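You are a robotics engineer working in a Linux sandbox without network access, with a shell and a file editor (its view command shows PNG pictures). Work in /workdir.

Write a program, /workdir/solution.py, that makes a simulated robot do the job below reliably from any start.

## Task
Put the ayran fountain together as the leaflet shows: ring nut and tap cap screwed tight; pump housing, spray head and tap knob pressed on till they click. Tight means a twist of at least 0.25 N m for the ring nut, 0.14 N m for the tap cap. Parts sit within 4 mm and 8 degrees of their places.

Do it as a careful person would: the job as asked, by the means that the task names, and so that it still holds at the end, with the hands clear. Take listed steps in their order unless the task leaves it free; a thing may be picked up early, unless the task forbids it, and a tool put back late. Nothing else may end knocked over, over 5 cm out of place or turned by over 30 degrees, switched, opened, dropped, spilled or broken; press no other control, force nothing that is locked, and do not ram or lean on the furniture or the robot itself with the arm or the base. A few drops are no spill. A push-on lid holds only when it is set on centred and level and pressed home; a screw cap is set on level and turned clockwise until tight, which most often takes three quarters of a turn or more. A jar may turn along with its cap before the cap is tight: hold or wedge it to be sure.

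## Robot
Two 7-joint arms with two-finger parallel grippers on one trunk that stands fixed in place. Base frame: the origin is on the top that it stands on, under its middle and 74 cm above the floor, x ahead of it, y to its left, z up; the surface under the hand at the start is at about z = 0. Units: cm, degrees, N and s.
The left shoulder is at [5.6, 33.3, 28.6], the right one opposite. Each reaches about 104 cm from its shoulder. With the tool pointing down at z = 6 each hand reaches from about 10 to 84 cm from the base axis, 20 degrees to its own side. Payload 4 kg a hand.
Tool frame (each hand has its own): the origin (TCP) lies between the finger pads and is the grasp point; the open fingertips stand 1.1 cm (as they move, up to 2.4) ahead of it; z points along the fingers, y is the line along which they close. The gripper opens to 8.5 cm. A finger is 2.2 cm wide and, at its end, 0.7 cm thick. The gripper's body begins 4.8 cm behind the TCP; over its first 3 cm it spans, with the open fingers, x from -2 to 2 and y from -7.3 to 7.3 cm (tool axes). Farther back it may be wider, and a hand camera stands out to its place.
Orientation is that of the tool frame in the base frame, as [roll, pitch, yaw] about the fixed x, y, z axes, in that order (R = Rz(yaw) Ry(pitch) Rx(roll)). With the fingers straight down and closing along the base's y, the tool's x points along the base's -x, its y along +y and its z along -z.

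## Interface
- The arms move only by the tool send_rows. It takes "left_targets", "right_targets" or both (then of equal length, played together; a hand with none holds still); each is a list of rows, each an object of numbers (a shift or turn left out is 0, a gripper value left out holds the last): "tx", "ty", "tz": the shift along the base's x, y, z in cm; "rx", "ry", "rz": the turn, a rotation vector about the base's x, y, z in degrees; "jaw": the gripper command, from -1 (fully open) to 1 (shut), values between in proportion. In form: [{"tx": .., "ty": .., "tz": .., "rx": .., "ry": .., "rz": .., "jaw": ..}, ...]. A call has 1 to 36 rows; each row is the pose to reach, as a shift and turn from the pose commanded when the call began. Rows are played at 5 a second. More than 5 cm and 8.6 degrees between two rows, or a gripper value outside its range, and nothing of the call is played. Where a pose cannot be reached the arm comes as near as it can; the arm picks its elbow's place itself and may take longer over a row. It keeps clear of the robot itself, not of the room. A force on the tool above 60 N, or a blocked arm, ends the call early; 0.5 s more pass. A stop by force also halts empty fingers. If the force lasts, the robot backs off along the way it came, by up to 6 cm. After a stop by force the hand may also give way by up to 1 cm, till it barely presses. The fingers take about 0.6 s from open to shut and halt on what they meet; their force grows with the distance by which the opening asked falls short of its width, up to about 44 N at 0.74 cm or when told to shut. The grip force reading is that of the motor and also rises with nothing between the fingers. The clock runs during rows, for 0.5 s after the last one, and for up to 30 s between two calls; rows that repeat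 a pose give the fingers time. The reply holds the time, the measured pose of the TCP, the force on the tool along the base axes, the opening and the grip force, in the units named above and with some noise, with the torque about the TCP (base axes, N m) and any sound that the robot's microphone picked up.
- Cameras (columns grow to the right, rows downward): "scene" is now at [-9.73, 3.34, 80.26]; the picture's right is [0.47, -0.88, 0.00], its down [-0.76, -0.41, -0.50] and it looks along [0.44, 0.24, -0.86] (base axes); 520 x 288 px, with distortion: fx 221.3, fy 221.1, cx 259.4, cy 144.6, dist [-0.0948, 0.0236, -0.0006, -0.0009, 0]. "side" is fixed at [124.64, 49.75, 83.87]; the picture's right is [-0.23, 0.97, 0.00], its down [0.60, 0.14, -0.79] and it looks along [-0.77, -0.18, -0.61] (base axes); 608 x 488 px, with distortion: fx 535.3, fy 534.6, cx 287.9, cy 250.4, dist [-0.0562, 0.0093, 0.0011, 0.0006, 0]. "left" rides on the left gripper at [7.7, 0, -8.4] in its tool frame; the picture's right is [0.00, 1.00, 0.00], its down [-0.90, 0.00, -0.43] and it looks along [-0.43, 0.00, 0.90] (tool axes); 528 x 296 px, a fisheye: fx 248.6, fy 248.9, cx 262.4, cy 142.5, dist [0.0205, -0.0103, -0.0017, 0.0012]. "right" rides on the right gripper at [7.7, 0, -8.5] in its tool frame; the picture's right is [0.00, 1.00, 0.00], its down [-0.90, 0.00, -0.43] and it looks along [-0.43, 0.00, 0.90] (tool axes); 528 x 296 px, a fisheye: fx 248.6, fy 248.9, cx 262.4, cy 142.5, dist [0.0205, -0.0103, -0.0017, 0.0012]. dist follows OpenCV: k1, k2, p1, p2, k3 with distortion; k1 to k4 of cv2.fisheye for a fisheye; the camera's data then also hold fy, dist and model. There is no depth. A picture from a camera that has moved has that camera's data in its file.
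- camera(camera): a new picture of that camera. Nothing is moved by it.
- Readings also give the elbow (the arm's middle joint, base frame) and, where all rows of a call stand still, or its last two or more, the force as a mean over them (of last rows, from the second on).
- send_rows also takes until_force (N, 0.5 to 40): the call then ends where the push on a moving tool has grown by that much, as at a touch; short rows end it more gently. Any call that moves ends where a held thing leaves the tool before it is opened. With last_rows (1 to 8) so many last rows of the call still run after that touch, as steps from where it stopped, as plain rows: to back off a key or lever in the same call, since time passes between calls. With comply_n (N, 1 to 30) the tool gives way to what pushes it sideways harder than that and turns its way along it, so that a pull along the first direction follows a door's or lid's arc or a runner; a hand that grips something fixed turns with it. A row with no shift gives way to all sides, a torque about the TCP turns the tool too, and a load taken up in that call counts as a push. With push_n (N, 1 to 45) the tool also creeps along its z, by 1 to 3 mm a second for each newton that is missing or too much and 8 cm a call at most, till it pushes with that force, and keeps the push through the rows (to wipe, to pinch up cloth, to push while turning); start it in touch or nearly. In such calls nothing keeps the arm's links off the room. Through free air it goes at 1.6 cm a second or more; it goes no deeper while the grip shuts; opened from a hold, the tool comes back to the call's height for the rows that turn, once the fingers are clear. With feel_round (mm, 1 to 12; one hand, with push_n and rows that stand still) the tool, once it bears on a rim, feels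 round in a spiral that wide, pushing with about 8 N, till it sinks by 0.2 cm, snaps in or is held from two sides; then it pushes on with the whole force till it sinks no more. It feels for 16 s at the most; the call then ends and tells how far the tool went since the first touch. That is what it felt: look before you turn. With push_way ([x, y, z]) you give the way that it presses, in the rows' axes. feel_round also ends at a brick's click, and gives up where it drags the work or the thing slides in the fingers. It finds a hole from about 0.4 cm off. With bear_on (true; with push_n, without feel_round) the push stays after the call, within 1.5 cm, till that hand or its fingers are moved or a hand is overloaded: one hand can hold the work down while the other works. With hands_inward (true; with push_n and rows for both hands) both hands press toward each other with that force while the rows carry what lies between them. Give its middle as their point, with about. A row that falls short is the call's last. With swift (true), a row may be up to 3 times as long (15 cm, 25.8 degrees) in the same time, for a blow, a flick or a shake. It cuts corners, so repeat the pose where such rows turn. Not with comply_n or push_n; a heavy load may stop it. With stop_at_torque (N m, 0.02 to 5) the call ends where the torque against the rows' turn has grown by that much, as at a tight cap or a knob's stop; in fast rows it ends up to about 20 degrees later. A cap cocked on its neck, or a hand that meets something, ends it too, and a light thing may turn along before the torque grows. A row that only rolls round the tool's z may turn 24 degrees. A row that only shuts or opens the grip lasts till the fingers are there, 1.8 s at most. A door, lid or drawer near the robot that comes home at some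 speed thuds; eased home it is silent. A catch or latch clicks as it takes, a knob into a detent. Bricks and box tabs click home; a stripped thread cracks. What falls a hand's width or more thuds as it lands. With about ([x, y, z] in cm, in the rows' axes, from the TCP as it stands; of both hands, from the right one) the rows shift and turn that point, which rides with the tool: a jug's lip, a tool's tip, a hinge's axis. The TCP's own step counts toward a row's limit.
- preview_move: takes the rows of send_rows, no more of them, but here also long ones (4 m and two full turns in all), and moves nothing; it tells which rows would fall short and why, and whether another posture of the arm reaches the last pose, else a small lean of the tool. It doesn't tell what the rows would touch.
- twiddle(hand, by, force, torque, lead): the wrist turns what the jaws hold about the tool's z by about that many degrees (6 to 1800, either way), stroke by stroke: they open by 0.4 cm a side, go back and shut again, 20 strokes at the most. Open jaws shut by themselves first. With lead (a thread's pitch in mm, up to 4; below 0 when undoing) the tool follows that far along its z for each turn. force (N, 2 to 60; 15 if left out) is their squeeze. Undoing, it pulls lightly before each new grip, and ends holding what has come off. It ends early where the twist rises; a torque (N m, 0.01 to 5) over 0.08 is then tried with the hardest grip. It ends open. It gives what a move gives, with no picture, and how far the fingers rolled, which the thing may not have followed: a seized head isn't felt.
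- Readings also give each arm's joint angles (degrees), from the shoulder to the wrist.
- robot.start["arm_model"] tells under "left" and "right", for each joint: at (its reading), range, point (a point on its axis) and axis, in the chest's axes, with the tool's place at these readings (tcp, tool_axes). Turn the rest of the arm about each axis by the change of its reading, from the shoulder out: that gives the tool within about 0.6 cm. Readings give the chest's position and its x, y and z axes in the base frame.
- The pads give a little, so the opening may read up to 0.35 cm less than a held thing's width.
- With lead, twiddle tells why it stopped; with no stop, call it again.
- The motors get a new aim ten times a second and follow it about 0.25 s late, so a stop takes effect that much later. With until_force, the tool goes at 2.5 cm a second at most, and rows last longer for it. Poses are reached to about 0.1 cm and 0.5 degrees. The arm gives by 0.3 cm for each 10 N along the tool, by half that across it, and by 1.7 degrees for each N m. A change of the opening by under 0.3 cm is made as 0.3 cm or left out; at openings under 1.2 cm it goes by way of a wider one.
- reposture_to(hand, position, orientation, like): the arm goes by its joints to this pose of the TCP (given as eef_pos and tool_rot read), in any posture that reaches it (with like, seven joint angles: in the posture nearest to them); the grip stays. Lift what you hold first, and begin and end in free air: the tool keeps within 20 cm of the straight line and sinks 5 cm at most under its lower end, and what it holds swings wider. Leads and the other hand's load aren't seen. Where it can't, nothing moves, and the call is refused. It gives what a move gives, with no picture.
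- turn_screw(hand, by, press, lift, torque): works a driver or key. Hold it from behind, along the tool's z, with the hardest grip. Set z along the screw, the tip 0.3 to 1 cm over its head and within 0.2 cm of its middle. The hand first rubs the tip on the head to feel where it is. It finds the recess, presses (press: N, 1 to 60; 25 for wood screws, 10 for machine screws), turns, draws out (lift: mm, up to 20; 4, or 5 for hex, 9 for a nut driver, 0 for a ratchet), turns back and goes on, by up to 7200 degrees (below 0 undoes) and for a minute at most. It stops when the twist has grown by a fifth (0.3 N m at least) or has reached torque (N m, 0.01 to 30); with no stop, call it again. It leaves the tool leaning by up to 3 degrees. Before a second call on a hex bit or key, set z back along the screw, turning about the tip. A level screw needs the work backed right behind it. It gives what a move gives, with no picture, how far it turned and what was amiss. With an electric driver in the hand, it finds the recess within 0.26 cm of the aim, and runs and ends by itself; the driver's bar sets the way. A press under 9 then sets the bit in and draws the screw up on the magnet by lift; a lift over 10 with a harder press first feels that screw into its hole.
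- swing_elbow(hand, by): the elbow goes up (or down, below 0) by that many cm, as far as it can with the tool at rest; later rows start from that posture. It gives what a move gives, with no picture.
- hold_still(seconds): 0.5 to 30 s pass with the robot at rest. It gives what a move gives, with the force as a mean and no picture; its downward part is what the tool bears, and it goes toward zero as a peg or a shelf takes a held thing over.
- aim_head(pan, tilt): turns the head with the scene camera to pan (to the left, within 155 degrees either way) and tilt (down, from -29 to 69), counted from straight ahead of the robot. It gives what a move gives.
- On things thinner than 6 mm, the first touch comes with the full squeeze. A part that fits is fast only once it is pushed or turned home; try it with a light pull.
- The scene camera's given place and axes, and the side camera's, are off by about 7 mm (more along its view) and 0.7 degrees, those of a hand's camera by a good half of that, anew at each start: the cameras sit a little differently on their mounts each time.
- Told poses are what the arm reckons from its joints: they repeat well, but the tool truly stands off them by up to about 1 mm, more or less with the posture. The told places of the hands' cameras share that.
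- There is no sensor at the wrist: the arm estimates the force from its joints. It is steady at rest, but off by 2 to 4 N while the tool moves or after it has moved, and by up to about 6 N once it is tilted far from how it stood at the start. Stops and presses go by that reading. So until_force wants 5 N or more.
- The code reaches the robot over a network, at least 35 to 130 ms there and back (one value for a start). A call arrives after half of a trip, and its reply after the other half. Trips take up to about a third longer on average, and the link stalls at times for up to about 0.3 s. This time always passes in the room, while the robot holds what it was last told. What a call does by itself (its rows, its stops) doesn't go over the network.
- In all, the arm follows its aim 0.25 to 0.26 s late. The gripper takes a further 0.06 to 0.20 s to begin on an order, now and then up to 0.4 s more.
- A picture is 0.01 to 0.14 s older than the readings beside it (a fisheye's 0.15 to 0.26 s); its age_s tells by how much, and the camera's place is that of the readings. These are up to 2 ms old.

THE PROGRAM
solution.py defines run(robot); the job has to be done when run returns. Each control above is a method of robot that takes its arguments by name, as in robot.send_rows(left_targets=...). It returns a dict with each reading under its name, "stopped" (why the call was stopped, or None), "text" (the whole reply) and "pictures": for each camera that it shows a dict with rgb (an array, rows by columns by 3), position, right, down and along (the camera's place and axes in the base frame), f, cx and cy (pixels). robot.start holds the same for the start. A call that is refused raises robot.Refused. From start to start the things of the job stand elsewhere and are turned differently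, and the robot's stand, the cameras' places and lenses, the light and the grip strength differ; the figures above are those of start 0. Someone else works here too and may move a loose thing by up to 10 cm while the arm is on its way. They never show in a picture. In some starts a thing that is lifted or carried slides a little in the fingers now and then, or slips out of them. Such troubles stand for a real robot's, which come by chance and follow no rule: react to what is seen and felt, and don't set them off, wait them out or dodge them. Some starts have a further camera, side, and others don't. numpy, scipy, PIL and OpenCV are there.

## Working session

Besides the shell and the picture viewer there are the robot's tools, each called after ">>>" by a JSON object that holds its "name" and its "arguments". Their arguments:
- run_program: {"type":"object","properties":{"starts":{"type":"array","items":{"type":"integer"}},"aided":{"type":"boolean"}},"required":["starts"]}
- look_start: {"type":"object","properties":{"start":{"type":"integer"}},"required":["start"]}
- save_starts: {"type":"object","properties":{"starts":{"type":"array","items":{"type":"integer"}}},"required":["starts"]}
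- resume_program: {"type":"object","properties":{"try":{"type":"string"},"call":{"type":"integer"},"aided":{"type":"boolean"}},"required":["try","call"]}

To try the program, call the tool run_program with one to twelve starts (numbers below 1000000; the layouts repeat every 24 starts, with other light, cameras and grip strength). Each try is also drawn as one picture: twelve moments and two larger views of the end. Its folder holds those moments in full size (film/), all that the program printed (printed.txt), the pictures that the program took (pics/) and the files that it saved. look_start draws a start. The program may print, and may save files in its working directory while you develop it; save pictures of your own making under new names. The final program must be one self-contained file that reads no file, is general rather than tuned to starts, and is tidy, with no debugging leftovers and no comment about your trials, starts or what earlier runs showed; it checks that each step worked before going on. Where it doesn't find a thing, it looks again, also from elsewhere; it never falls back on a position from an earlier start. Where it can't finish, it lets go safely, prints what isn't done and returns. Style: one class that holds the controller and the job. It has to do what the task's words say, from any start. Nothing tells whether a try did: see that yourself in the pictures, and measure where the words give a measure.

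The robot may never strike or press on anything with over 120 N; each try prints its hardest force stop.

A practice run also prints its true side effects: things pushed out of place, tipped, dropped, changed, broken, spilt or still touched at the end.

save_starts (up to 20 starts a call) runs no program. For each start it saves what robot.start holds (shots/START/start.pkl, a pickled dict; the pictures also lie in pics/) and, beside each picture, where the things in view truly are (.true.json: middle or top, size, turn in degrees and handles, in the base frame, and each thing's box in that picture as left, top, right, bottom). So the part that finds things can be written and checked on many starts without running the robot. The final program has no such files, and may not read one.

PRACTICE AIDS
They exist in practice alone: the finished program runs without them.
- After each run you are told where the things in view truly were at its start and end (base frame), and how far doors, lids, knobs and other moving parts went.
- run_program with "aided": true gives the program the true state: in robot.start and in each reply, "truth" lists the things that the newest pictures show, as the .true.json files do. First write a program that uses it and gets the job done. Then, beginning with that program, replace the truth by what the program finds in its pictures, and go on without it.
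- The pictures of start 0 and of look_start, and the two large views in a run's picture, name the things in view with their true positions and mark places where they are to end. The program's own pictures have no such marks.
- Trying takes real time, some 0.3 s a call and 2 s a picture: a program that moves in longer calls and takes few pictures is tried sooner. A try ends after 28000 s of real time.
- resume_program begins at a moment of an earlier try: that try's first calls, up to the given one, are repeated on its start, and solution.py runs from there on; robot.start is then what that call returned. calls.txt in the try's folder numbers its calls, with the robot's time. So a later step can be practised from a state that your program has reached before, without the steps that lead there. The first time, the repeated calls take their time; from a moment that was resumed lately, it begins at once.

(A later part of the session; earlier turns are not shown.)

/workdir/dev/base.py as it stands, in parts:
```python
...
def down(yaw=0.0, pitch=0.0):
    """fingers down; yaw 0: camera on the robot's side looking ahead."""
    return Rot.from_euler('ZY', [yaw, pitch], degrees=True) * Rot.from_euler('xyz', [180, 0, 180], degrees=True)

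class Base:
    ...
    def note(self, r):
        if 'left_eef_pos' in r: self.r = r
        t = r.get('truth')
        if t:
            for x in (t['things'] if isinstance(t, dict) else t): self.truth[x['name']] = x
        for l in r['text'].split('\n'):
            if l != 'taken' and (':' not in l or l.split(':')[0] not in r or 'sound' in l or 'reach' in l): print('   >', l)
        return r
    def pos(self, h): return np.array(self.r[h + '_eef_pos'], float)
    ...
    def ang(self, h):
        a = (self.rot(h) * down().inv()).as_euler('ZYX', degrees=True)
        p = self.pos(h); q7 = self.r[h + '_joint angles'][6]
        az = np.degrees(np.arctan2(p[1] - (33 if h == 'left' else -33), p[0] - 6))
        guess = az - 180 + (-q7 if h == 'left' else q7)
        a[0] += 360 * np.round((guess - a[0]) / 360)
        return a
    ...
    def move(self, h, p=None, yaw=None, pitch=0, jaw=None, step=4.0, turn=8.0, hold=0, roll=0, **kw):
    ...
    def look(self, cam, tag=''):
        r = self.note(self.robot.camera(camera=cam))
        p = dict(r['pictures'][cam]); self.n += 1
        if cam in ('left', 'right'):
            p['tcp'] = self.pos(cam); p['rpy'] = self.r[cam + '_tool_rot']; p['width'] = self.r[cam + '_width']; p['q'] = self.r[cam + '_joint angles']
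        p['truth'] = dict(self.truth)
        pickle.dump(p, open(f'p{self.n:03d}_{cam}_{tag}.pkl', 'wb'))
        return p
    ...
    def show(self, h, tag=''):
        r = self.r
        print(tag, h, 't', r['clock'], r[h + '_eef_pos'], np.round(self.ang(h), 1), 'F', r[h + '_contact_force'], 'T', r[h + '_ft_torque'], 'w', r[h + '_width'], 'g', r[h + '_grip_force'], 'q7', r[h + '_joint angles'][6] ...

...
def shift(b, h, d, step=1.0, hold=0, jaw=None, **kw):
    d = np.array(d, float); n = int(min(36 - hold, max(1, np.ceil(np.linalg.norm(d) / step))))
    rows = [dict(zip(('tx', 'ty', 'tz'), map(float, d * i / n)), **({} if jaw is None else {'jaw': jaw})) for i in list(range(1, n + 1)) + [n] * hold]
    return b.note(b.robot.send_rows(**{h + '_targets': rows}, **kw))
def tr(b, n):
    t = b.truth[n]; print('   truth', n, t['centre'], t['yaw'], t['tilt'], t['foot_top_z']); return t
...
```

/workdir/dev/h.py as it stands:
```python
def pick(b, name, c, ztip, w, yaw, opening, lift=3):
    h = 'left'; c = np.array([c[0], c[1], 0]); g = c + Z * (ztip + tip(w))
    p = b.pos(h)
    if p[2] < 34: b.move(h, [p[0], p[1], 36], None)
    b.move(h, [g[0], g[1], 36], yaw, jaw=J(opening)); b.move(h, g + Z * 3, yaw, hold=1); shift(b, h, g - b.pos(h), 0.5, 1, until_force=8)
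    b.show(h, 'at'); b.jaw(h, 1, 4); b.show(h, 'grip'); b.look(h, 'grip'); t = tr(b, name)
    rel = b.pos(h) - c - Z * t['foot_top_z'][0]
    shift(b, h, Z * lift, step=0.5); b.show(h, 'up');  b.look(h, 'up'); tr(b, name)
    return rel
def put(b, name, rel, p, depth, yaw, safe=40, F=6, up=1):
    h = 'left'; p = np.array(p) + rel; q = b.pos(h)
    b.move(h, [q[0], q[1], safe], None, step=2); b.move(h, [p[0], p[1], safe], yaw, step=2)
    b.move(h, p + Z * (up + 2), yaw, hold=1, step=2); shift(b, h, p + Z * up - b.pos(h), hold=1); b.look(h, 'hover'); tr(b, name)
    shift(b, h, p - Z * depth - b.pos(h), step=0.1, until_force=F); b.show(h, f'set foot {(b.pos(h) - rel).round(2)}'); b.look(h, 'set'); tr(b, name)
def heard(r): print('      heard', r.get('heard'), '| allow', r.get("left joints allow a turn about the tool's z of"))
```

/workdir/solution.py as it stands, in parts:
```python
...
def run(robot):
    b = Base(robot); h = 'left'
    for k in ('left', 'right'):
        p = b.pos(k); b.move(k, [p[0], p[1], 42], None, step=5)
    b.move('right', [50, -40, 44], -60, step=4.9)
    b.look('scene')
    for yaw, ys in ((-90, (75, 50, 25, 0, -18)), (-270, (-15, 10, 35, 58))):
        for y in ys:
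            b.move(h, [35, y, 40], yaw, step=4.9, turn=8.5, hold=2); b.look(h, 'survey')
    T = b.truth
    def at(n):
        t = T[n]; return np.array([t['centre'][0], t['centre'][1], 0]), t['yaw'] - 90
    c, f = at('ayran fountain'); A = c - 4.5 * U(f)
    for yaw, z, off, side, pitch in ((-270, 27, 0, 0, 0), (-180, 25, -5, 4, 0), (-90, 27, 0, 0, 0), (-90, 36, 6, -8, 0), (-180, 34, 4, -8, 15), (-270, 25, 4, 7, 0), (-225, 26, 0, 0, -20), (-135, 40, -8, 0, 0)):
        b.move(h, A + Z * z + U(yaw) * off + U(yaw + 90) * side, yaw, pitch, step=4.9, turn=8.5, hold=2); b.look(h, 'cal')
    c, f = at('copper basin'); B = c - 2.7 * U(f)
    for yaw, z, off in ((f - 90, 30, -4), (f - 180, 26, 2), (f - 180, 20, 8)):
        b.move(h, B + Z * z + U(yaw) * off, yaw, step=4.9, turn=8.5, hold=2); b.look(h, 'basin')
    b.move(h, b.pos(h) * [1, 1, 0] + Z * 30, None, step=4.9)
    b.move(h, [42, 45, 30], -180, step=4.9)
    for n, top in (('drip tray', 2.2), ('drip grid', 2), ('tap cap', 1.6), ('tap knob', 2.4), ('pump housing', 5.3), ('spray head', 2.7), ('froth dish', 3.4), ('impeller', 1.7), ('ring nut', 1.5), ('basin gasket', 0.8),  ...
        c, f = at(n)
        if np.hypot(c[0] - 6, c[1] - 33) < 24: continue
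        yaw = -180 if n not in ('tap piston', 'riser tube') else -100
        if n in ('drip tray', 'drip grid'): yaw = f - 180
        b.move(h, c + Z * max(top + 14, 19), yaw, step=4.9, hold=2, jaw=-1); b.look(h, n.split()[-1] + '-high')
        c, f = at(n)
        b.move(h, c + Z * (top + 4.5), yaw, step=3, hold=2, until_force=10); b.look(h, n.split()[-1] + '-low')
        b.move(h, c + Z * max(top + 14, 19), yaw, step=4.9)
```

View /workdir/tmp/m.png

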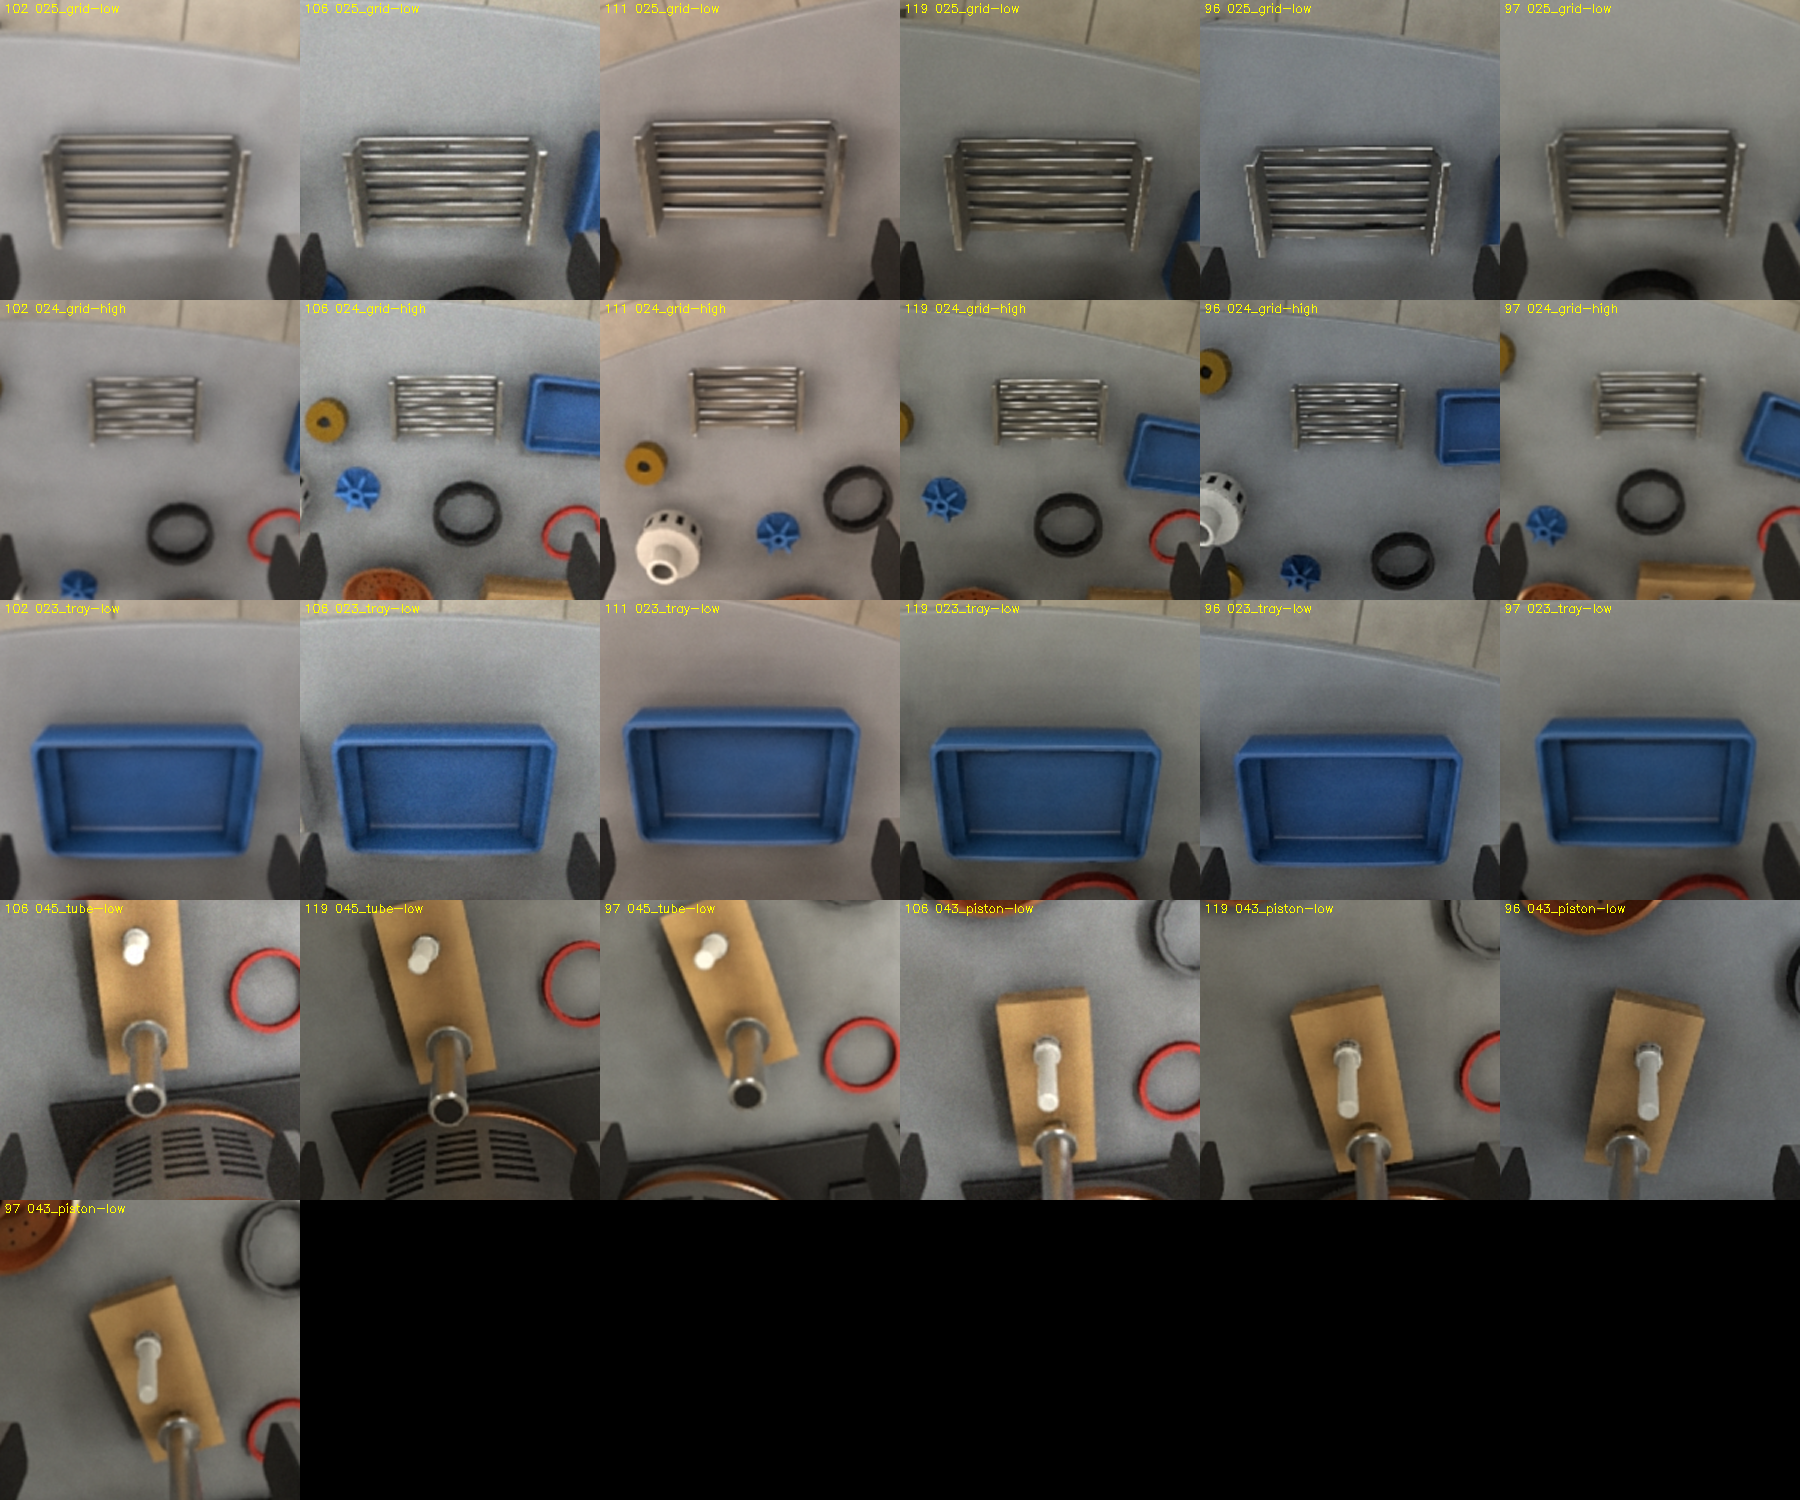

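```bash
cd /workdir && cat >> dev/h.py <<'E'
def like(h, p, yaw, pitch=0):
    s = 1 if h == 'left' else -1
    R = down(yaw, pitch); z = R.apply([0, 0, 1]); w = np.array(p) - 30.95 * z - [6, 33 * s, 28.6]
    az = np.degrees(np.arctan2(w[1], w[0])); r = np.hypot(w[0], w[1]); d = np.linalg.norm(w)
    q4 = np.degrees(np.arccos(np.clip((d * d - 42.1**2 - 31.4**2) / (2 * 42.1 * 31.4), -1, 1)))
    q2 = np.degrees(np.arctan2(r, w[2]) - np.arctan2(31.4 * np.sin(np.radians(q4)), 42.1 + 31.4 * np.cos(np.radians(q4))))
    q7 = s * ((az - yaw) % 360 - 180)
    return [float(v) for v in (-s * az, q2, 0, q4, 0, 180 - q2 - q4, q7)]
def repo(b, h, p, yaw, pitch=0):
    L = like(h, p, yaw, pitch); t = b.r['clock']
    try:
        r = b.note(b.robot.reposture_to(hand=h, position=[float(v) for v in p], orientation=[float(v) for v in down(yaw, pitch).as_euler('xyz', degrees=True)], like=L))
        print('repo', p, yaw, pitch, 'dt', round(r['clock'] - t, 1), np.round(L), r[h + '_joint angles'], (b.pos(h) - p).round(2), b.ang(h).round(1), r[h + '_elbow'], r['stopped'])
    except b.robot.Refused as e: print('refused', p, yaw, pitch, e)
E
cat > dev/x2.py <<'E'
def run(robot):
    b = Base(robot); h = 'left'
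    for tq in (0.45, 0.6, 0.8, 1.2):
        r = b.note(robot.twiddle(hand=h, by=90, force=30, torque=tq, lead=1.0)); b.show(h, f'tw {tq}'); b.look(h, 'tw'); tr(b, 'ring nut'); print(r['fingers rolled'], r['strokes'], r['stopped'], r.get('heard'))
    shift(b, h, Z * 18, 3)
    for p, yaw, pitch in (([35, 75, 34], -90, 0), ([35, 25, 34], -90, 0), ([35, 0, 34], -270, 0), ([35, 50, 34], -270, 0), ([26, 27, 36], -180, -25), ([26, 27, 36], -90, -25), ([26, 27, 36], -270, 20), ([45, 60, 30], -30, 0)):
        repo(b, h, np.array(p, float), yaw, pitch)
        b.look(h, 'a'); b.note(robot.hold_still(seconds=0.5)); print('   after', (b.pos(h) - p).round(2), b.ang(h).round(1))
    for p, yaw, pitch in (([45, -40, 40], -150, 0), ([40, -20, 30], -90, 0), ([30, -50, 40], -200, 0)):
        repo(b, 'right', np.array(p, float), yaw, pitch)
    print(robot.preview_move(left_targets=[{'tx': -30, 'ty': -20, 'tz': -20}])['text'][-600:])
    r = robot.preview_move(left_targets=[{'tx': -3}]); print({k: v for k, v in r.items() if k not in ('pictures', 'truth')})
E
cat dev/base.py dev/h.py dev/x2.py > solution.py
```

```text
(no output)
```

>>> {"name": "resume_program", "arguments": {"try": "012_start7", "call": 151, "aided": true}}

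```text
start 7: the program ran to its end; ended at 563 s after 38 calls; force stops 0; side effects: none; picture: runs/019_start7/film.png
truly, at the start (base frame, cm): ayran fountain middle [27.6, 27.9, 9.4], turned 97.0 degrees; drip tray middle [47.3, 48.6, 1.1], turned 97.0 degrees; drip grid middle [47.4, 59.3, 1.0], turned 85.0 degrees; basin gasket middle [38.8, 45.9, 0.4], turned 81.0 degrees; copper basin middle [36.9, -1.9, 3.0], turned 77.0 degrees; impeller middle [39.0, 63.2, 0.9], turned 75.0 degrees; riser tube middle [29.2, 44.2, 5.8], turned 115.0 degrees; froth dish middle [27.2, 61.7, 1.7], turned 81.0 degrees; tap piston middle [26.9, 49.3, 4.6], turned 115.0 degrees; ring nut middle [38.5, 55.3, 0.8], turned 78.0 degrees; pump housing middle [38.0, 70.0, 2.6], turned 87.0 degrees; spray head middle [30.2, 75.5, 1.4], turned 65.0 degrees; tap cap middle [50.8, 69.2, 0.8], turned 115.0 degrees; tap knob middle [39.7, 81.1, 1.2], turned 100.0 degrees; leaflet middle [8.8, 62.4, 13.3], turned 84.0 degrees; drying block middle [28.0, 46.8, 1.4], turned 115.0 degrees
truly, at the end (base frame, cm): ayran fountain middle [27.6, 27.9, 9.4], turned 97.0 degrees; drip tray middle [37.8, 29.1, 2.3], turned 97.0 degrees; drip grid middle [37.9, 29.2, 3.6], turned 97.0 degrees; copper basin middle [25.8, 27.8, 17.3], turned 97.0 degrees; impeller middle [39.0, 63.2, 0.9], turned 75.0 degrees; riser tube middle [29.2, 44.2, 5.8], turned 115.0 degrees; froth dish middle [27.2, 61.7, 1.7], turned 81.0 degrees; tap piston middle [26.9, 49.3, 4.6], turned 115.0 degrees; ring nut middle [23.2, 27.4, 15.5], turned 58.0 degrees; pump housing middle [38.0, 70.0, 2.6], turned 87.0 degrees; spray head middle [30.2, 75.5, 1.4], turned 65.0 degrees; tap cap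 middle [50.8, 69.2, 0.8], turned 115.0 degrees; tap knob middle [39.7, 81.1, 1.2], turned 100.0 degrees; drying block middle [28.0, 46.8, 1.4], turned 115.0 degrees; leaflet middle [8.8, 62.4, 13.3], turned 84.0 degrees
epo [35. 25. 34.] -90 0 dt 4.3 [  15.   -1.    0.  102.    0.   79. -105.] [4.1, -0.9, -10.8, 101.4, -0.2, 79.4, -104.9] [ 0.02 -0.01 -0.02] [-89.9  -0.1   0.1] [5.29, 33.6, 70.7] None
   after [ 0.04  0.01 -0.04] [-89.9  -0.1   0. ]
refused [35.  0. 34.] -270 0 it found no way there; nothing moved
   after [ 0.04 25.02 -0.03] [-89.9  -0.1   0. ]
repo [35. 50. 34.] -270 0 dt 12.1 [-30.   4.   0.  97.   0.  80. 120.] [-22.1, 3.6, 9.0, 96.8, -0.5, 79.8, 121.1] [ 0.07 -0.05  0.01] [-269.9    0.     0.1] [8.29, 34.49, 70.58] None
   after [ 0.07 -0.06  0.02] [-269.9    0.     0.1]
repo [26. 27. 36.] -180 -25 dt 7.5 [ 10.   4.   0.  98.   0.  78. -10.] [-2.7, 4.4, -14.0, 97.7, -3.7, 102.4, -11.5] [ 0.03 -0.01 -0.05] [-179.9  -24.9   -0.2] [9.1, 33.72, 70.51] None
   after [ 0.03  0.   -0.05] [-179.9  -24.9   -0.2]
repo [26. 27. 36.] -90 -25 dt 3.9 [-19. -13.   0. 113.   0.  80. -71.] [-2.3, -14.1, 12.7, 113.8, -21.0, 86.8, -72.9] [ 0.03  0.   -0.06] [-90.2 -24.9   0.1] [-4.11, 33.1, 69.4] None
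   after [ 0.03  0.   -0.06] [-90.3 -24.9   0.1]
repo [26. 27. 36.] -270 20 dt 9.5 [-13. -15.   0. 112.   0.  82. 103.] [2.6, -15.3, 11.0, 112.7, -16.9, 85.4, 99.8] [ 0.03 -0.03 -0.05] [-270.   20.    0.] [-4.89, 34.0, 69.19] None
   after [ 0.03 -0.02 -0.05] [-269.9   20.     0. ]
repo [45. 60. 30.] -30 0 dt 11.6 [ -35.   23.    0.   78.    0.   78. -115.] [-34.6, 23.4, 0.4, 78.1, -0.3, 78.6, -114.8] [ 0.06  0.01 -0.03] [-30.1  -0.1  -0.2] [19.51, 42.99, 67.19] None
   after [ 0.06 -0.01  0.  ] [-30.1  -0.1  -0.1]
repo [ 45. -40.  40.] -150 0 dt 3.5 [-10.  11.   0.  77.   0.  92.  40.] [-9.3, 11.1, 1.6, 77.0, -0.5, 91.8, 40.9] [-0.05  0.   -0.06] [-150.     0.2   -0.1] [13.9, -34.79, 69.91] None
repo [ 40. -20.  30.] -90 0 dt 3.0 [21.  9.  0. 98.  0. 73. 69.] [19.7, 8.8, -1.0, 98.2, 0.0, 73.1, 69.3] [0.04 0.01 0.02] [-90.    0.1  -0.1] [12.2, -31.31, 70.2] None
repo [ 30. -50.  40.] -200 0 dt 3.7 [-35.  -3.   0.  92.   0.  91.  15.] [-28.0, -2.9, -0.8, 92.1, -2.7, 90.6, 11.5] [2.89 4.99 0.13] [-195.7    0.7   -2.6] [3.89, -32.49, 70.63] stopped (right hand): the arm was blocked (hand on something outside); the commanded pose is now the measured one
left hand would fall short: row 1 (row 1: joint 4 at its end (1 is at the shoulder); short by 7.6 cm and 0.0 degrees; no clear posture reaches the last pose from here; it does with the tool turned by [-26.0, 15.0, 0.0] degrees about the base axes)
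{'stopped': None, 'text': 'every row is in reach', 'every row is in reach': ''}
```

```bash
cd /workdir && cat runs/019_start7/printed.txt | cut -c1-400 | head -24
```

```text
tw 0.45 left t 431.0 [23.19, 27.41, 17.36] [-325.8   -0.1    0.2] F [0.8, -0.3, -0.7] T [0.24, 0.07, -0.04] w 7.2 g 0.0 q7 127.3 the twist at the wrist rose to the torque asked for
   truth ring nut [23.2, 27.4, 15.5] 66.0 0 [14.7, 16.2]
1.0 2 the twist at the wrist rose to the torque asked for None
tw 0.6 left t 442.9 [23.2, 27.42, 17.37] [-328.    -0.1    0.1] F [0.5, -0.6, -1.2] T [0.24, 0.0, 0.01] w 7.2 g 0.0 q7 129.6 the twist at the wrist rose to the torque asked for
   truth ring nut [23.2, 27.4, 15.5] 65.0 0 [14.7, 16.2]
0.0 2 the twist at the wrist rose to the torque asked for None
tw 0.8 left t 454.9 [23.23, 27.43, 17.38] [-332.7   -0.2    0.1] F [1.9, 0.7, -2.1] T [-0.09, 0.07, -0.19] w 7.2 g 0.1 q7 134.2 the twist at the wrist rose to the torque asked for
   truth ring nut [23.2, 27.4, 15.5] 61.0 0 [14.7, 16.2]
0.0 2 the twist at the wrist rose to the torque asked for None
tw 1.2 left t 485.1 [23.09, 27.29, 17.42] [-293.9   -0.1    0.5] F [2.5, -1.0, -1.8] T [0.21, 0.19, -0.06] w 7.25 g 0.2 q7 95.8 the twist at the wrist rose to the torque asked for
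   truth ring nut [23.2, 27.4, 15.5] 58.0 0 [14.7, 16.2]
61.0 3 the twist at the wrist rose to the torque asked for None
repo [35. 75. 34.] -90 0 dt 7.3 [-55.  28.   0.  64.   0.  88. -35.] [-55.7, 27.9, -0.2, 63.7, 0.0, 88.5, -34.6] [ 0.01 -0.01 -0.03] [-89.8  -0.2  -0. ] [16.6, 49.6, 65.8] None
   after [ 0.02 -0.03 -0.02] [-89.9  -0.2   0. ]
repo [35. 25. 34.] -90 0 dt 4.3 [  15.   -1.    0.  102.    0.   79. -105.] [4.1, -0.9, -10.8, 101.4, -0.2, 79.4, -104.9] [ 0.02 -0.01 -0.02] [-89.9  -0.1   0.1] [5.29, 33.6, 70.7] None
   after [ 0.04  0.01 -0.04] [-89.9  -0.1   0. ]
refused [35.  0. 34.] -270 0 it found no way there; nothing moved
   after [ 0.04 25.02 -0.03] [-89.9  -0.1   0. ]
repo [35. 50. 34.] -270 0 dt 12.1 [-30.   4.   0.  97.   0.  80. 120.] [-22.1, 3.6, 9.0, 96.8, -0.5, 79.8, 121.1] [ 0.07 -0.05  0.01] [-269.9    0.     0.1] [8.29, 34.49, 70.58] None
   after [ 0.07 -0.06  0.02] [-269.9    0.     0.1]
repo [26. 27. 36.] -180 -25 dt 7.5 [ 10.   4.   0.  98.   0.  78. -10.] [-2.7, 4.4, -14.0, 97.7, -3.7, 102.4, -11.5] [ 0.03 -0.01 -0.05] [-179.9  -24.9   -0.2] [9.1, 33.72, 70.51] None
   after [ 0.03  0.   -0.05] [-179.9  -24.9   -0.2]
repo [26. 27. 36.] -90 -25 dt 3.9 [-19. -13.   0. 113.   0.  80. -71.] [-2.3, -14.1, 12.7, 113.8, -21.0, 86.8, -72.9] [ 0.03  0.   -0.06] [-90.2 -24.9   0.1] [-4.11, 33.1, 69.4] None
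   after [ 0.03  0.   -0.06] [-90.3 -24.9   0.1]
```

```bash
cd /workdir && sed -n 205,213p runs/014_start7/calls.txt && cat > dev/x2.py <<'E'
def run(robot):
    b = Base(robot); h = 'left'
    p0 = b.pos(h); yaw = -83
    for d in ((0.1, 0), (0, 0.15), (-0.2, 0.1), (0.25, 0.25), (0, -0.5)):
        b.move(h, p0 + Z, yaw, hold=1); shift(b, h, p0 + [d[0], d[1], 0] - b.pos(h), hold=1)
        r = shift(b, h, -Z * 2, step=0.15, until_force=6); print(d, 'touch', (b.pos(h) - p0).round(2), b.r['left_contact_force']); tr(b, 'riser tube')
        if b.pos(h)[2] - p0[2] < -1.6: continue
        t = b.r['clock']
        r = b.note(robot.send_rows(left_targets=[{}] * 2, push_n=9, feel_round=6))
        print('   feel', round(r['clock'] - t, 1), (b.pos(h) - p0).round(2), b.ang(h).round(1), b.r['left_contact_force'], r['stopped'], r['text'].split('head pan')[1][20:]); b.look(h); tr(b, 'riser tube')
        shift(b, h, Z * (p0[2] - b.pos(h)[2]), step=0.5)
E
cat dev/base.py dev/h.py dev/x2.py > solution.py
```

```text
205 515.7 s send_rows
206 515.8 s camera
207 518.8 s send_rows
208 521.1 s send_rows
209 522.1 s send_rows
210 523.5 s send_rows
211 523.6 s camera
212 529.2 s send_rows
213 529.3 s camera
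```

>>> {"name": "resume_program", "arguments": {"try": "014_start7", "call": 211, "aided": true}}

```text
start 7: the program ran to its end; ended at 580 s after 21 calls; force stops 0; side effects: fountain riser is still touched; picture: runs/020_start7/film.png
truly, at the start (base frame, cm): ayran fountain middle [27.6, 27.9, 9.4], turned 97.0 degrees; drip tray middle [47.3, 48.6, 1.1], turned 97.0 degrees; drip grid middle [47.4, 59.3, 1.0], turned 85.0 degrees; basin gasket middle [38.8, 45.9, 0.4], turned 81.0 degrees; copper basin middle [36.9, -1.9, 3.0], turned 77.0 degrees; impeller middle [39.0, 63.2, 0.9], turned 75.0 degrees; riser tube middle [29.2, 44.2, 5.8], turned 115.0 degrees; froth dish middle [27.2, 61.7, 1.7], turned 81.0 degrees; tap piston middle [26.9, 49.3, 4.6], turned 115.0 degrees; ring nut middle [38.5, 55.3, 0.8], turned 78.0 degrees; pump housing middle [38.0, 70.0, 2.6], turned 87.0 degrees; spray head middle [30.2, 75.5, 1.4], turned 65.0 degrees; tap cap middle [50.8, 69.2, 0.8], turned 115.0 degrees; tap knob middle [39.7, 81.1, 1.2], turned 100.0 degrees; leaflet middle [8.8, 62.4, 13.3], turned 84.0 degrees; drying block middle [28.0, 46.8, 1.4], turned 115.0 degrees
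truly, at the end (base frame, cm): ayran fountain middle [27.6, 27.9, 9.4], turned 97.0 degrees; drip tray middle [37.8, 29.1, 2.3], turned 97.0 degrees; drip grid middle [37.9, 29.2, 3.6], turned 97.0 degrees; copper basin middle [25.8, 27.8, 17.3], turned 97.0 degrees; riser tube middle [23.5, 26.4, 27.7], turned 111.0 degrees; froth dish middle [27.2, 61.7, 1.7], turned 81.0 degrees; tap piston middle [26.9, 49.3, 4.6], turned 115.0 degrees; ring nut middle [23.1, 27.4, 15.5], turned 74.0 degrees; pump housing middle [23.1, 27.4, 18.9], turned 92.0 degrees; spray head middle [30.2, 75.5, 1.4], turned 65.0 degrees; tap cap middle [50.8, 69.2, 0.8], turned 115.0 degrees; tap knob middle [39.7, 81.1, 1.2], turned 100.0 degrees; drying block middle [28.0, 46.8, 1.4], turned 115.0 degrees
(0.1, 0) touch [ 0.08 -0.05 -2.  ] [0.7, -0.3, -1.8]
   truth riser tube [23.2, 27.3, 25.9] 115.0 0 [20.6, 31.2]
(0, 0.15) touch [-0.04  0.12 -2.11] [0.9, 0.1, -0.9]
   truth riser tube [23.1, 27.5, 25.8] 115.0 0 [20.5, 31.0]
(-0.2, 0.1) touch [-0.15  0.07 -2.  ] [3.5, -0.5, -1.2]
   truth riser tube [23.0, 27.4, 25.9] 114.0 1 [20.6, 31.2]
(0.25, 0.25) touch [ 0.3   0.21 -1.08] [1.3, 0.8, 0.2]
   truth riser tube [23.4, 27.6, 26.8] 115.0 0 [21.6, 32.1]
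   feel 9.3 [ 0.08 -0.16 -3.29] [-82.5  -0.2  -0.4] [0.1, -1.4, 0.0] stopped in row 2 (left hand): it sank and bears again, or is held from two sides; the commanded pose is now the measured one 
stops so far: 1, the hardest at 61 N
stopped in row 2 (left hand): it sank and bears again, or is held from two sides; the commanded pose is now the measured one
   truth riser tube [23.2, 27.3, 24.6] 113.0 1 [19.3, 29.9]
(0, -0.5) touch [ 0.   -0.48 -1.07] [-1.4, -0.6, -2.9]
   truth riser tube [23.1, 27.0, 26.8] 113.0 1 [21.5, 32.1]
   feel 17.2 [ 0.46 -0.89 -1.15] [-83.1   0.3   0.3] [2.4, 3.6, 6.6] None 
stops so far: 1, the hardest at 61 N
   truth riser tube [23.6, 26.6, 26.8] 111.0 1 [21.5, 32.1]
```

```bash
cd /workdir && cat runs/020_start7/printed.txt | cut -c1-400 | grep -v "stops so far"
```

```text
(0.1, 0) touch [ 0.08 -0.05 -2.  ] [0.7, -0.3, -1.8]
   truth riser tube [23.2, 27.3, 25.9] 115.0 0 [20.6, 31.2]
(0, 0.15) touch [-0.04  0.12 -2.11] [0.9, 0.1, -0.9]
   truth riser tube [23.1, 27.5, 25.8] 115.0 0 [20.5, 31.0]
(-0.2, 0.1) touch [-0.15  0.07 -2.  ] [3.5, -0.5, -1.2]
   truth riser tube [23.0, 27.4, 25.9] 114.0 1 [20.6, 31.2]
(0.25, 0.25) touch [ 0.3   0.21 -1.08] [1.3, 0.8, 0.2]
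   truth riser tube [23.4, 27.6, 26.8] 115.0 0 [21.6, 32.1]
   feel 9.3 [ 0.08 -0.16 -3.29] [-82.5  -0.2  -0.4] [0.1, -1.4, 0.0] stopped in row 2 (left hand): it sank and bears again, or is held from two sides; the commanded pose is now the measured one 
stopped in row 2 (left hand): it sank and bears again, or is held from two sides; the commanded pose is now the measured one
   truth riser tube [23.2, 27.3, 24.6] 113.0 1 [19.3, 29.9]
(0, -0.5) touch [ 0.   -0.48 -1.07] [-1.4, -0.6, -2.9]
   truth riser tube [23.1, 27.0, 26.8] 113.0 1 [21.5, 32.1]
   feel 17.2 [ 0.46 -0.89 -1.15] [-83.1   0.3   0.3] [2.4, 3.6, 6.6] None 
   truth riser tube [23.6, 26.6, 26.8] 111.0 1 [21.5, 32.1]
```

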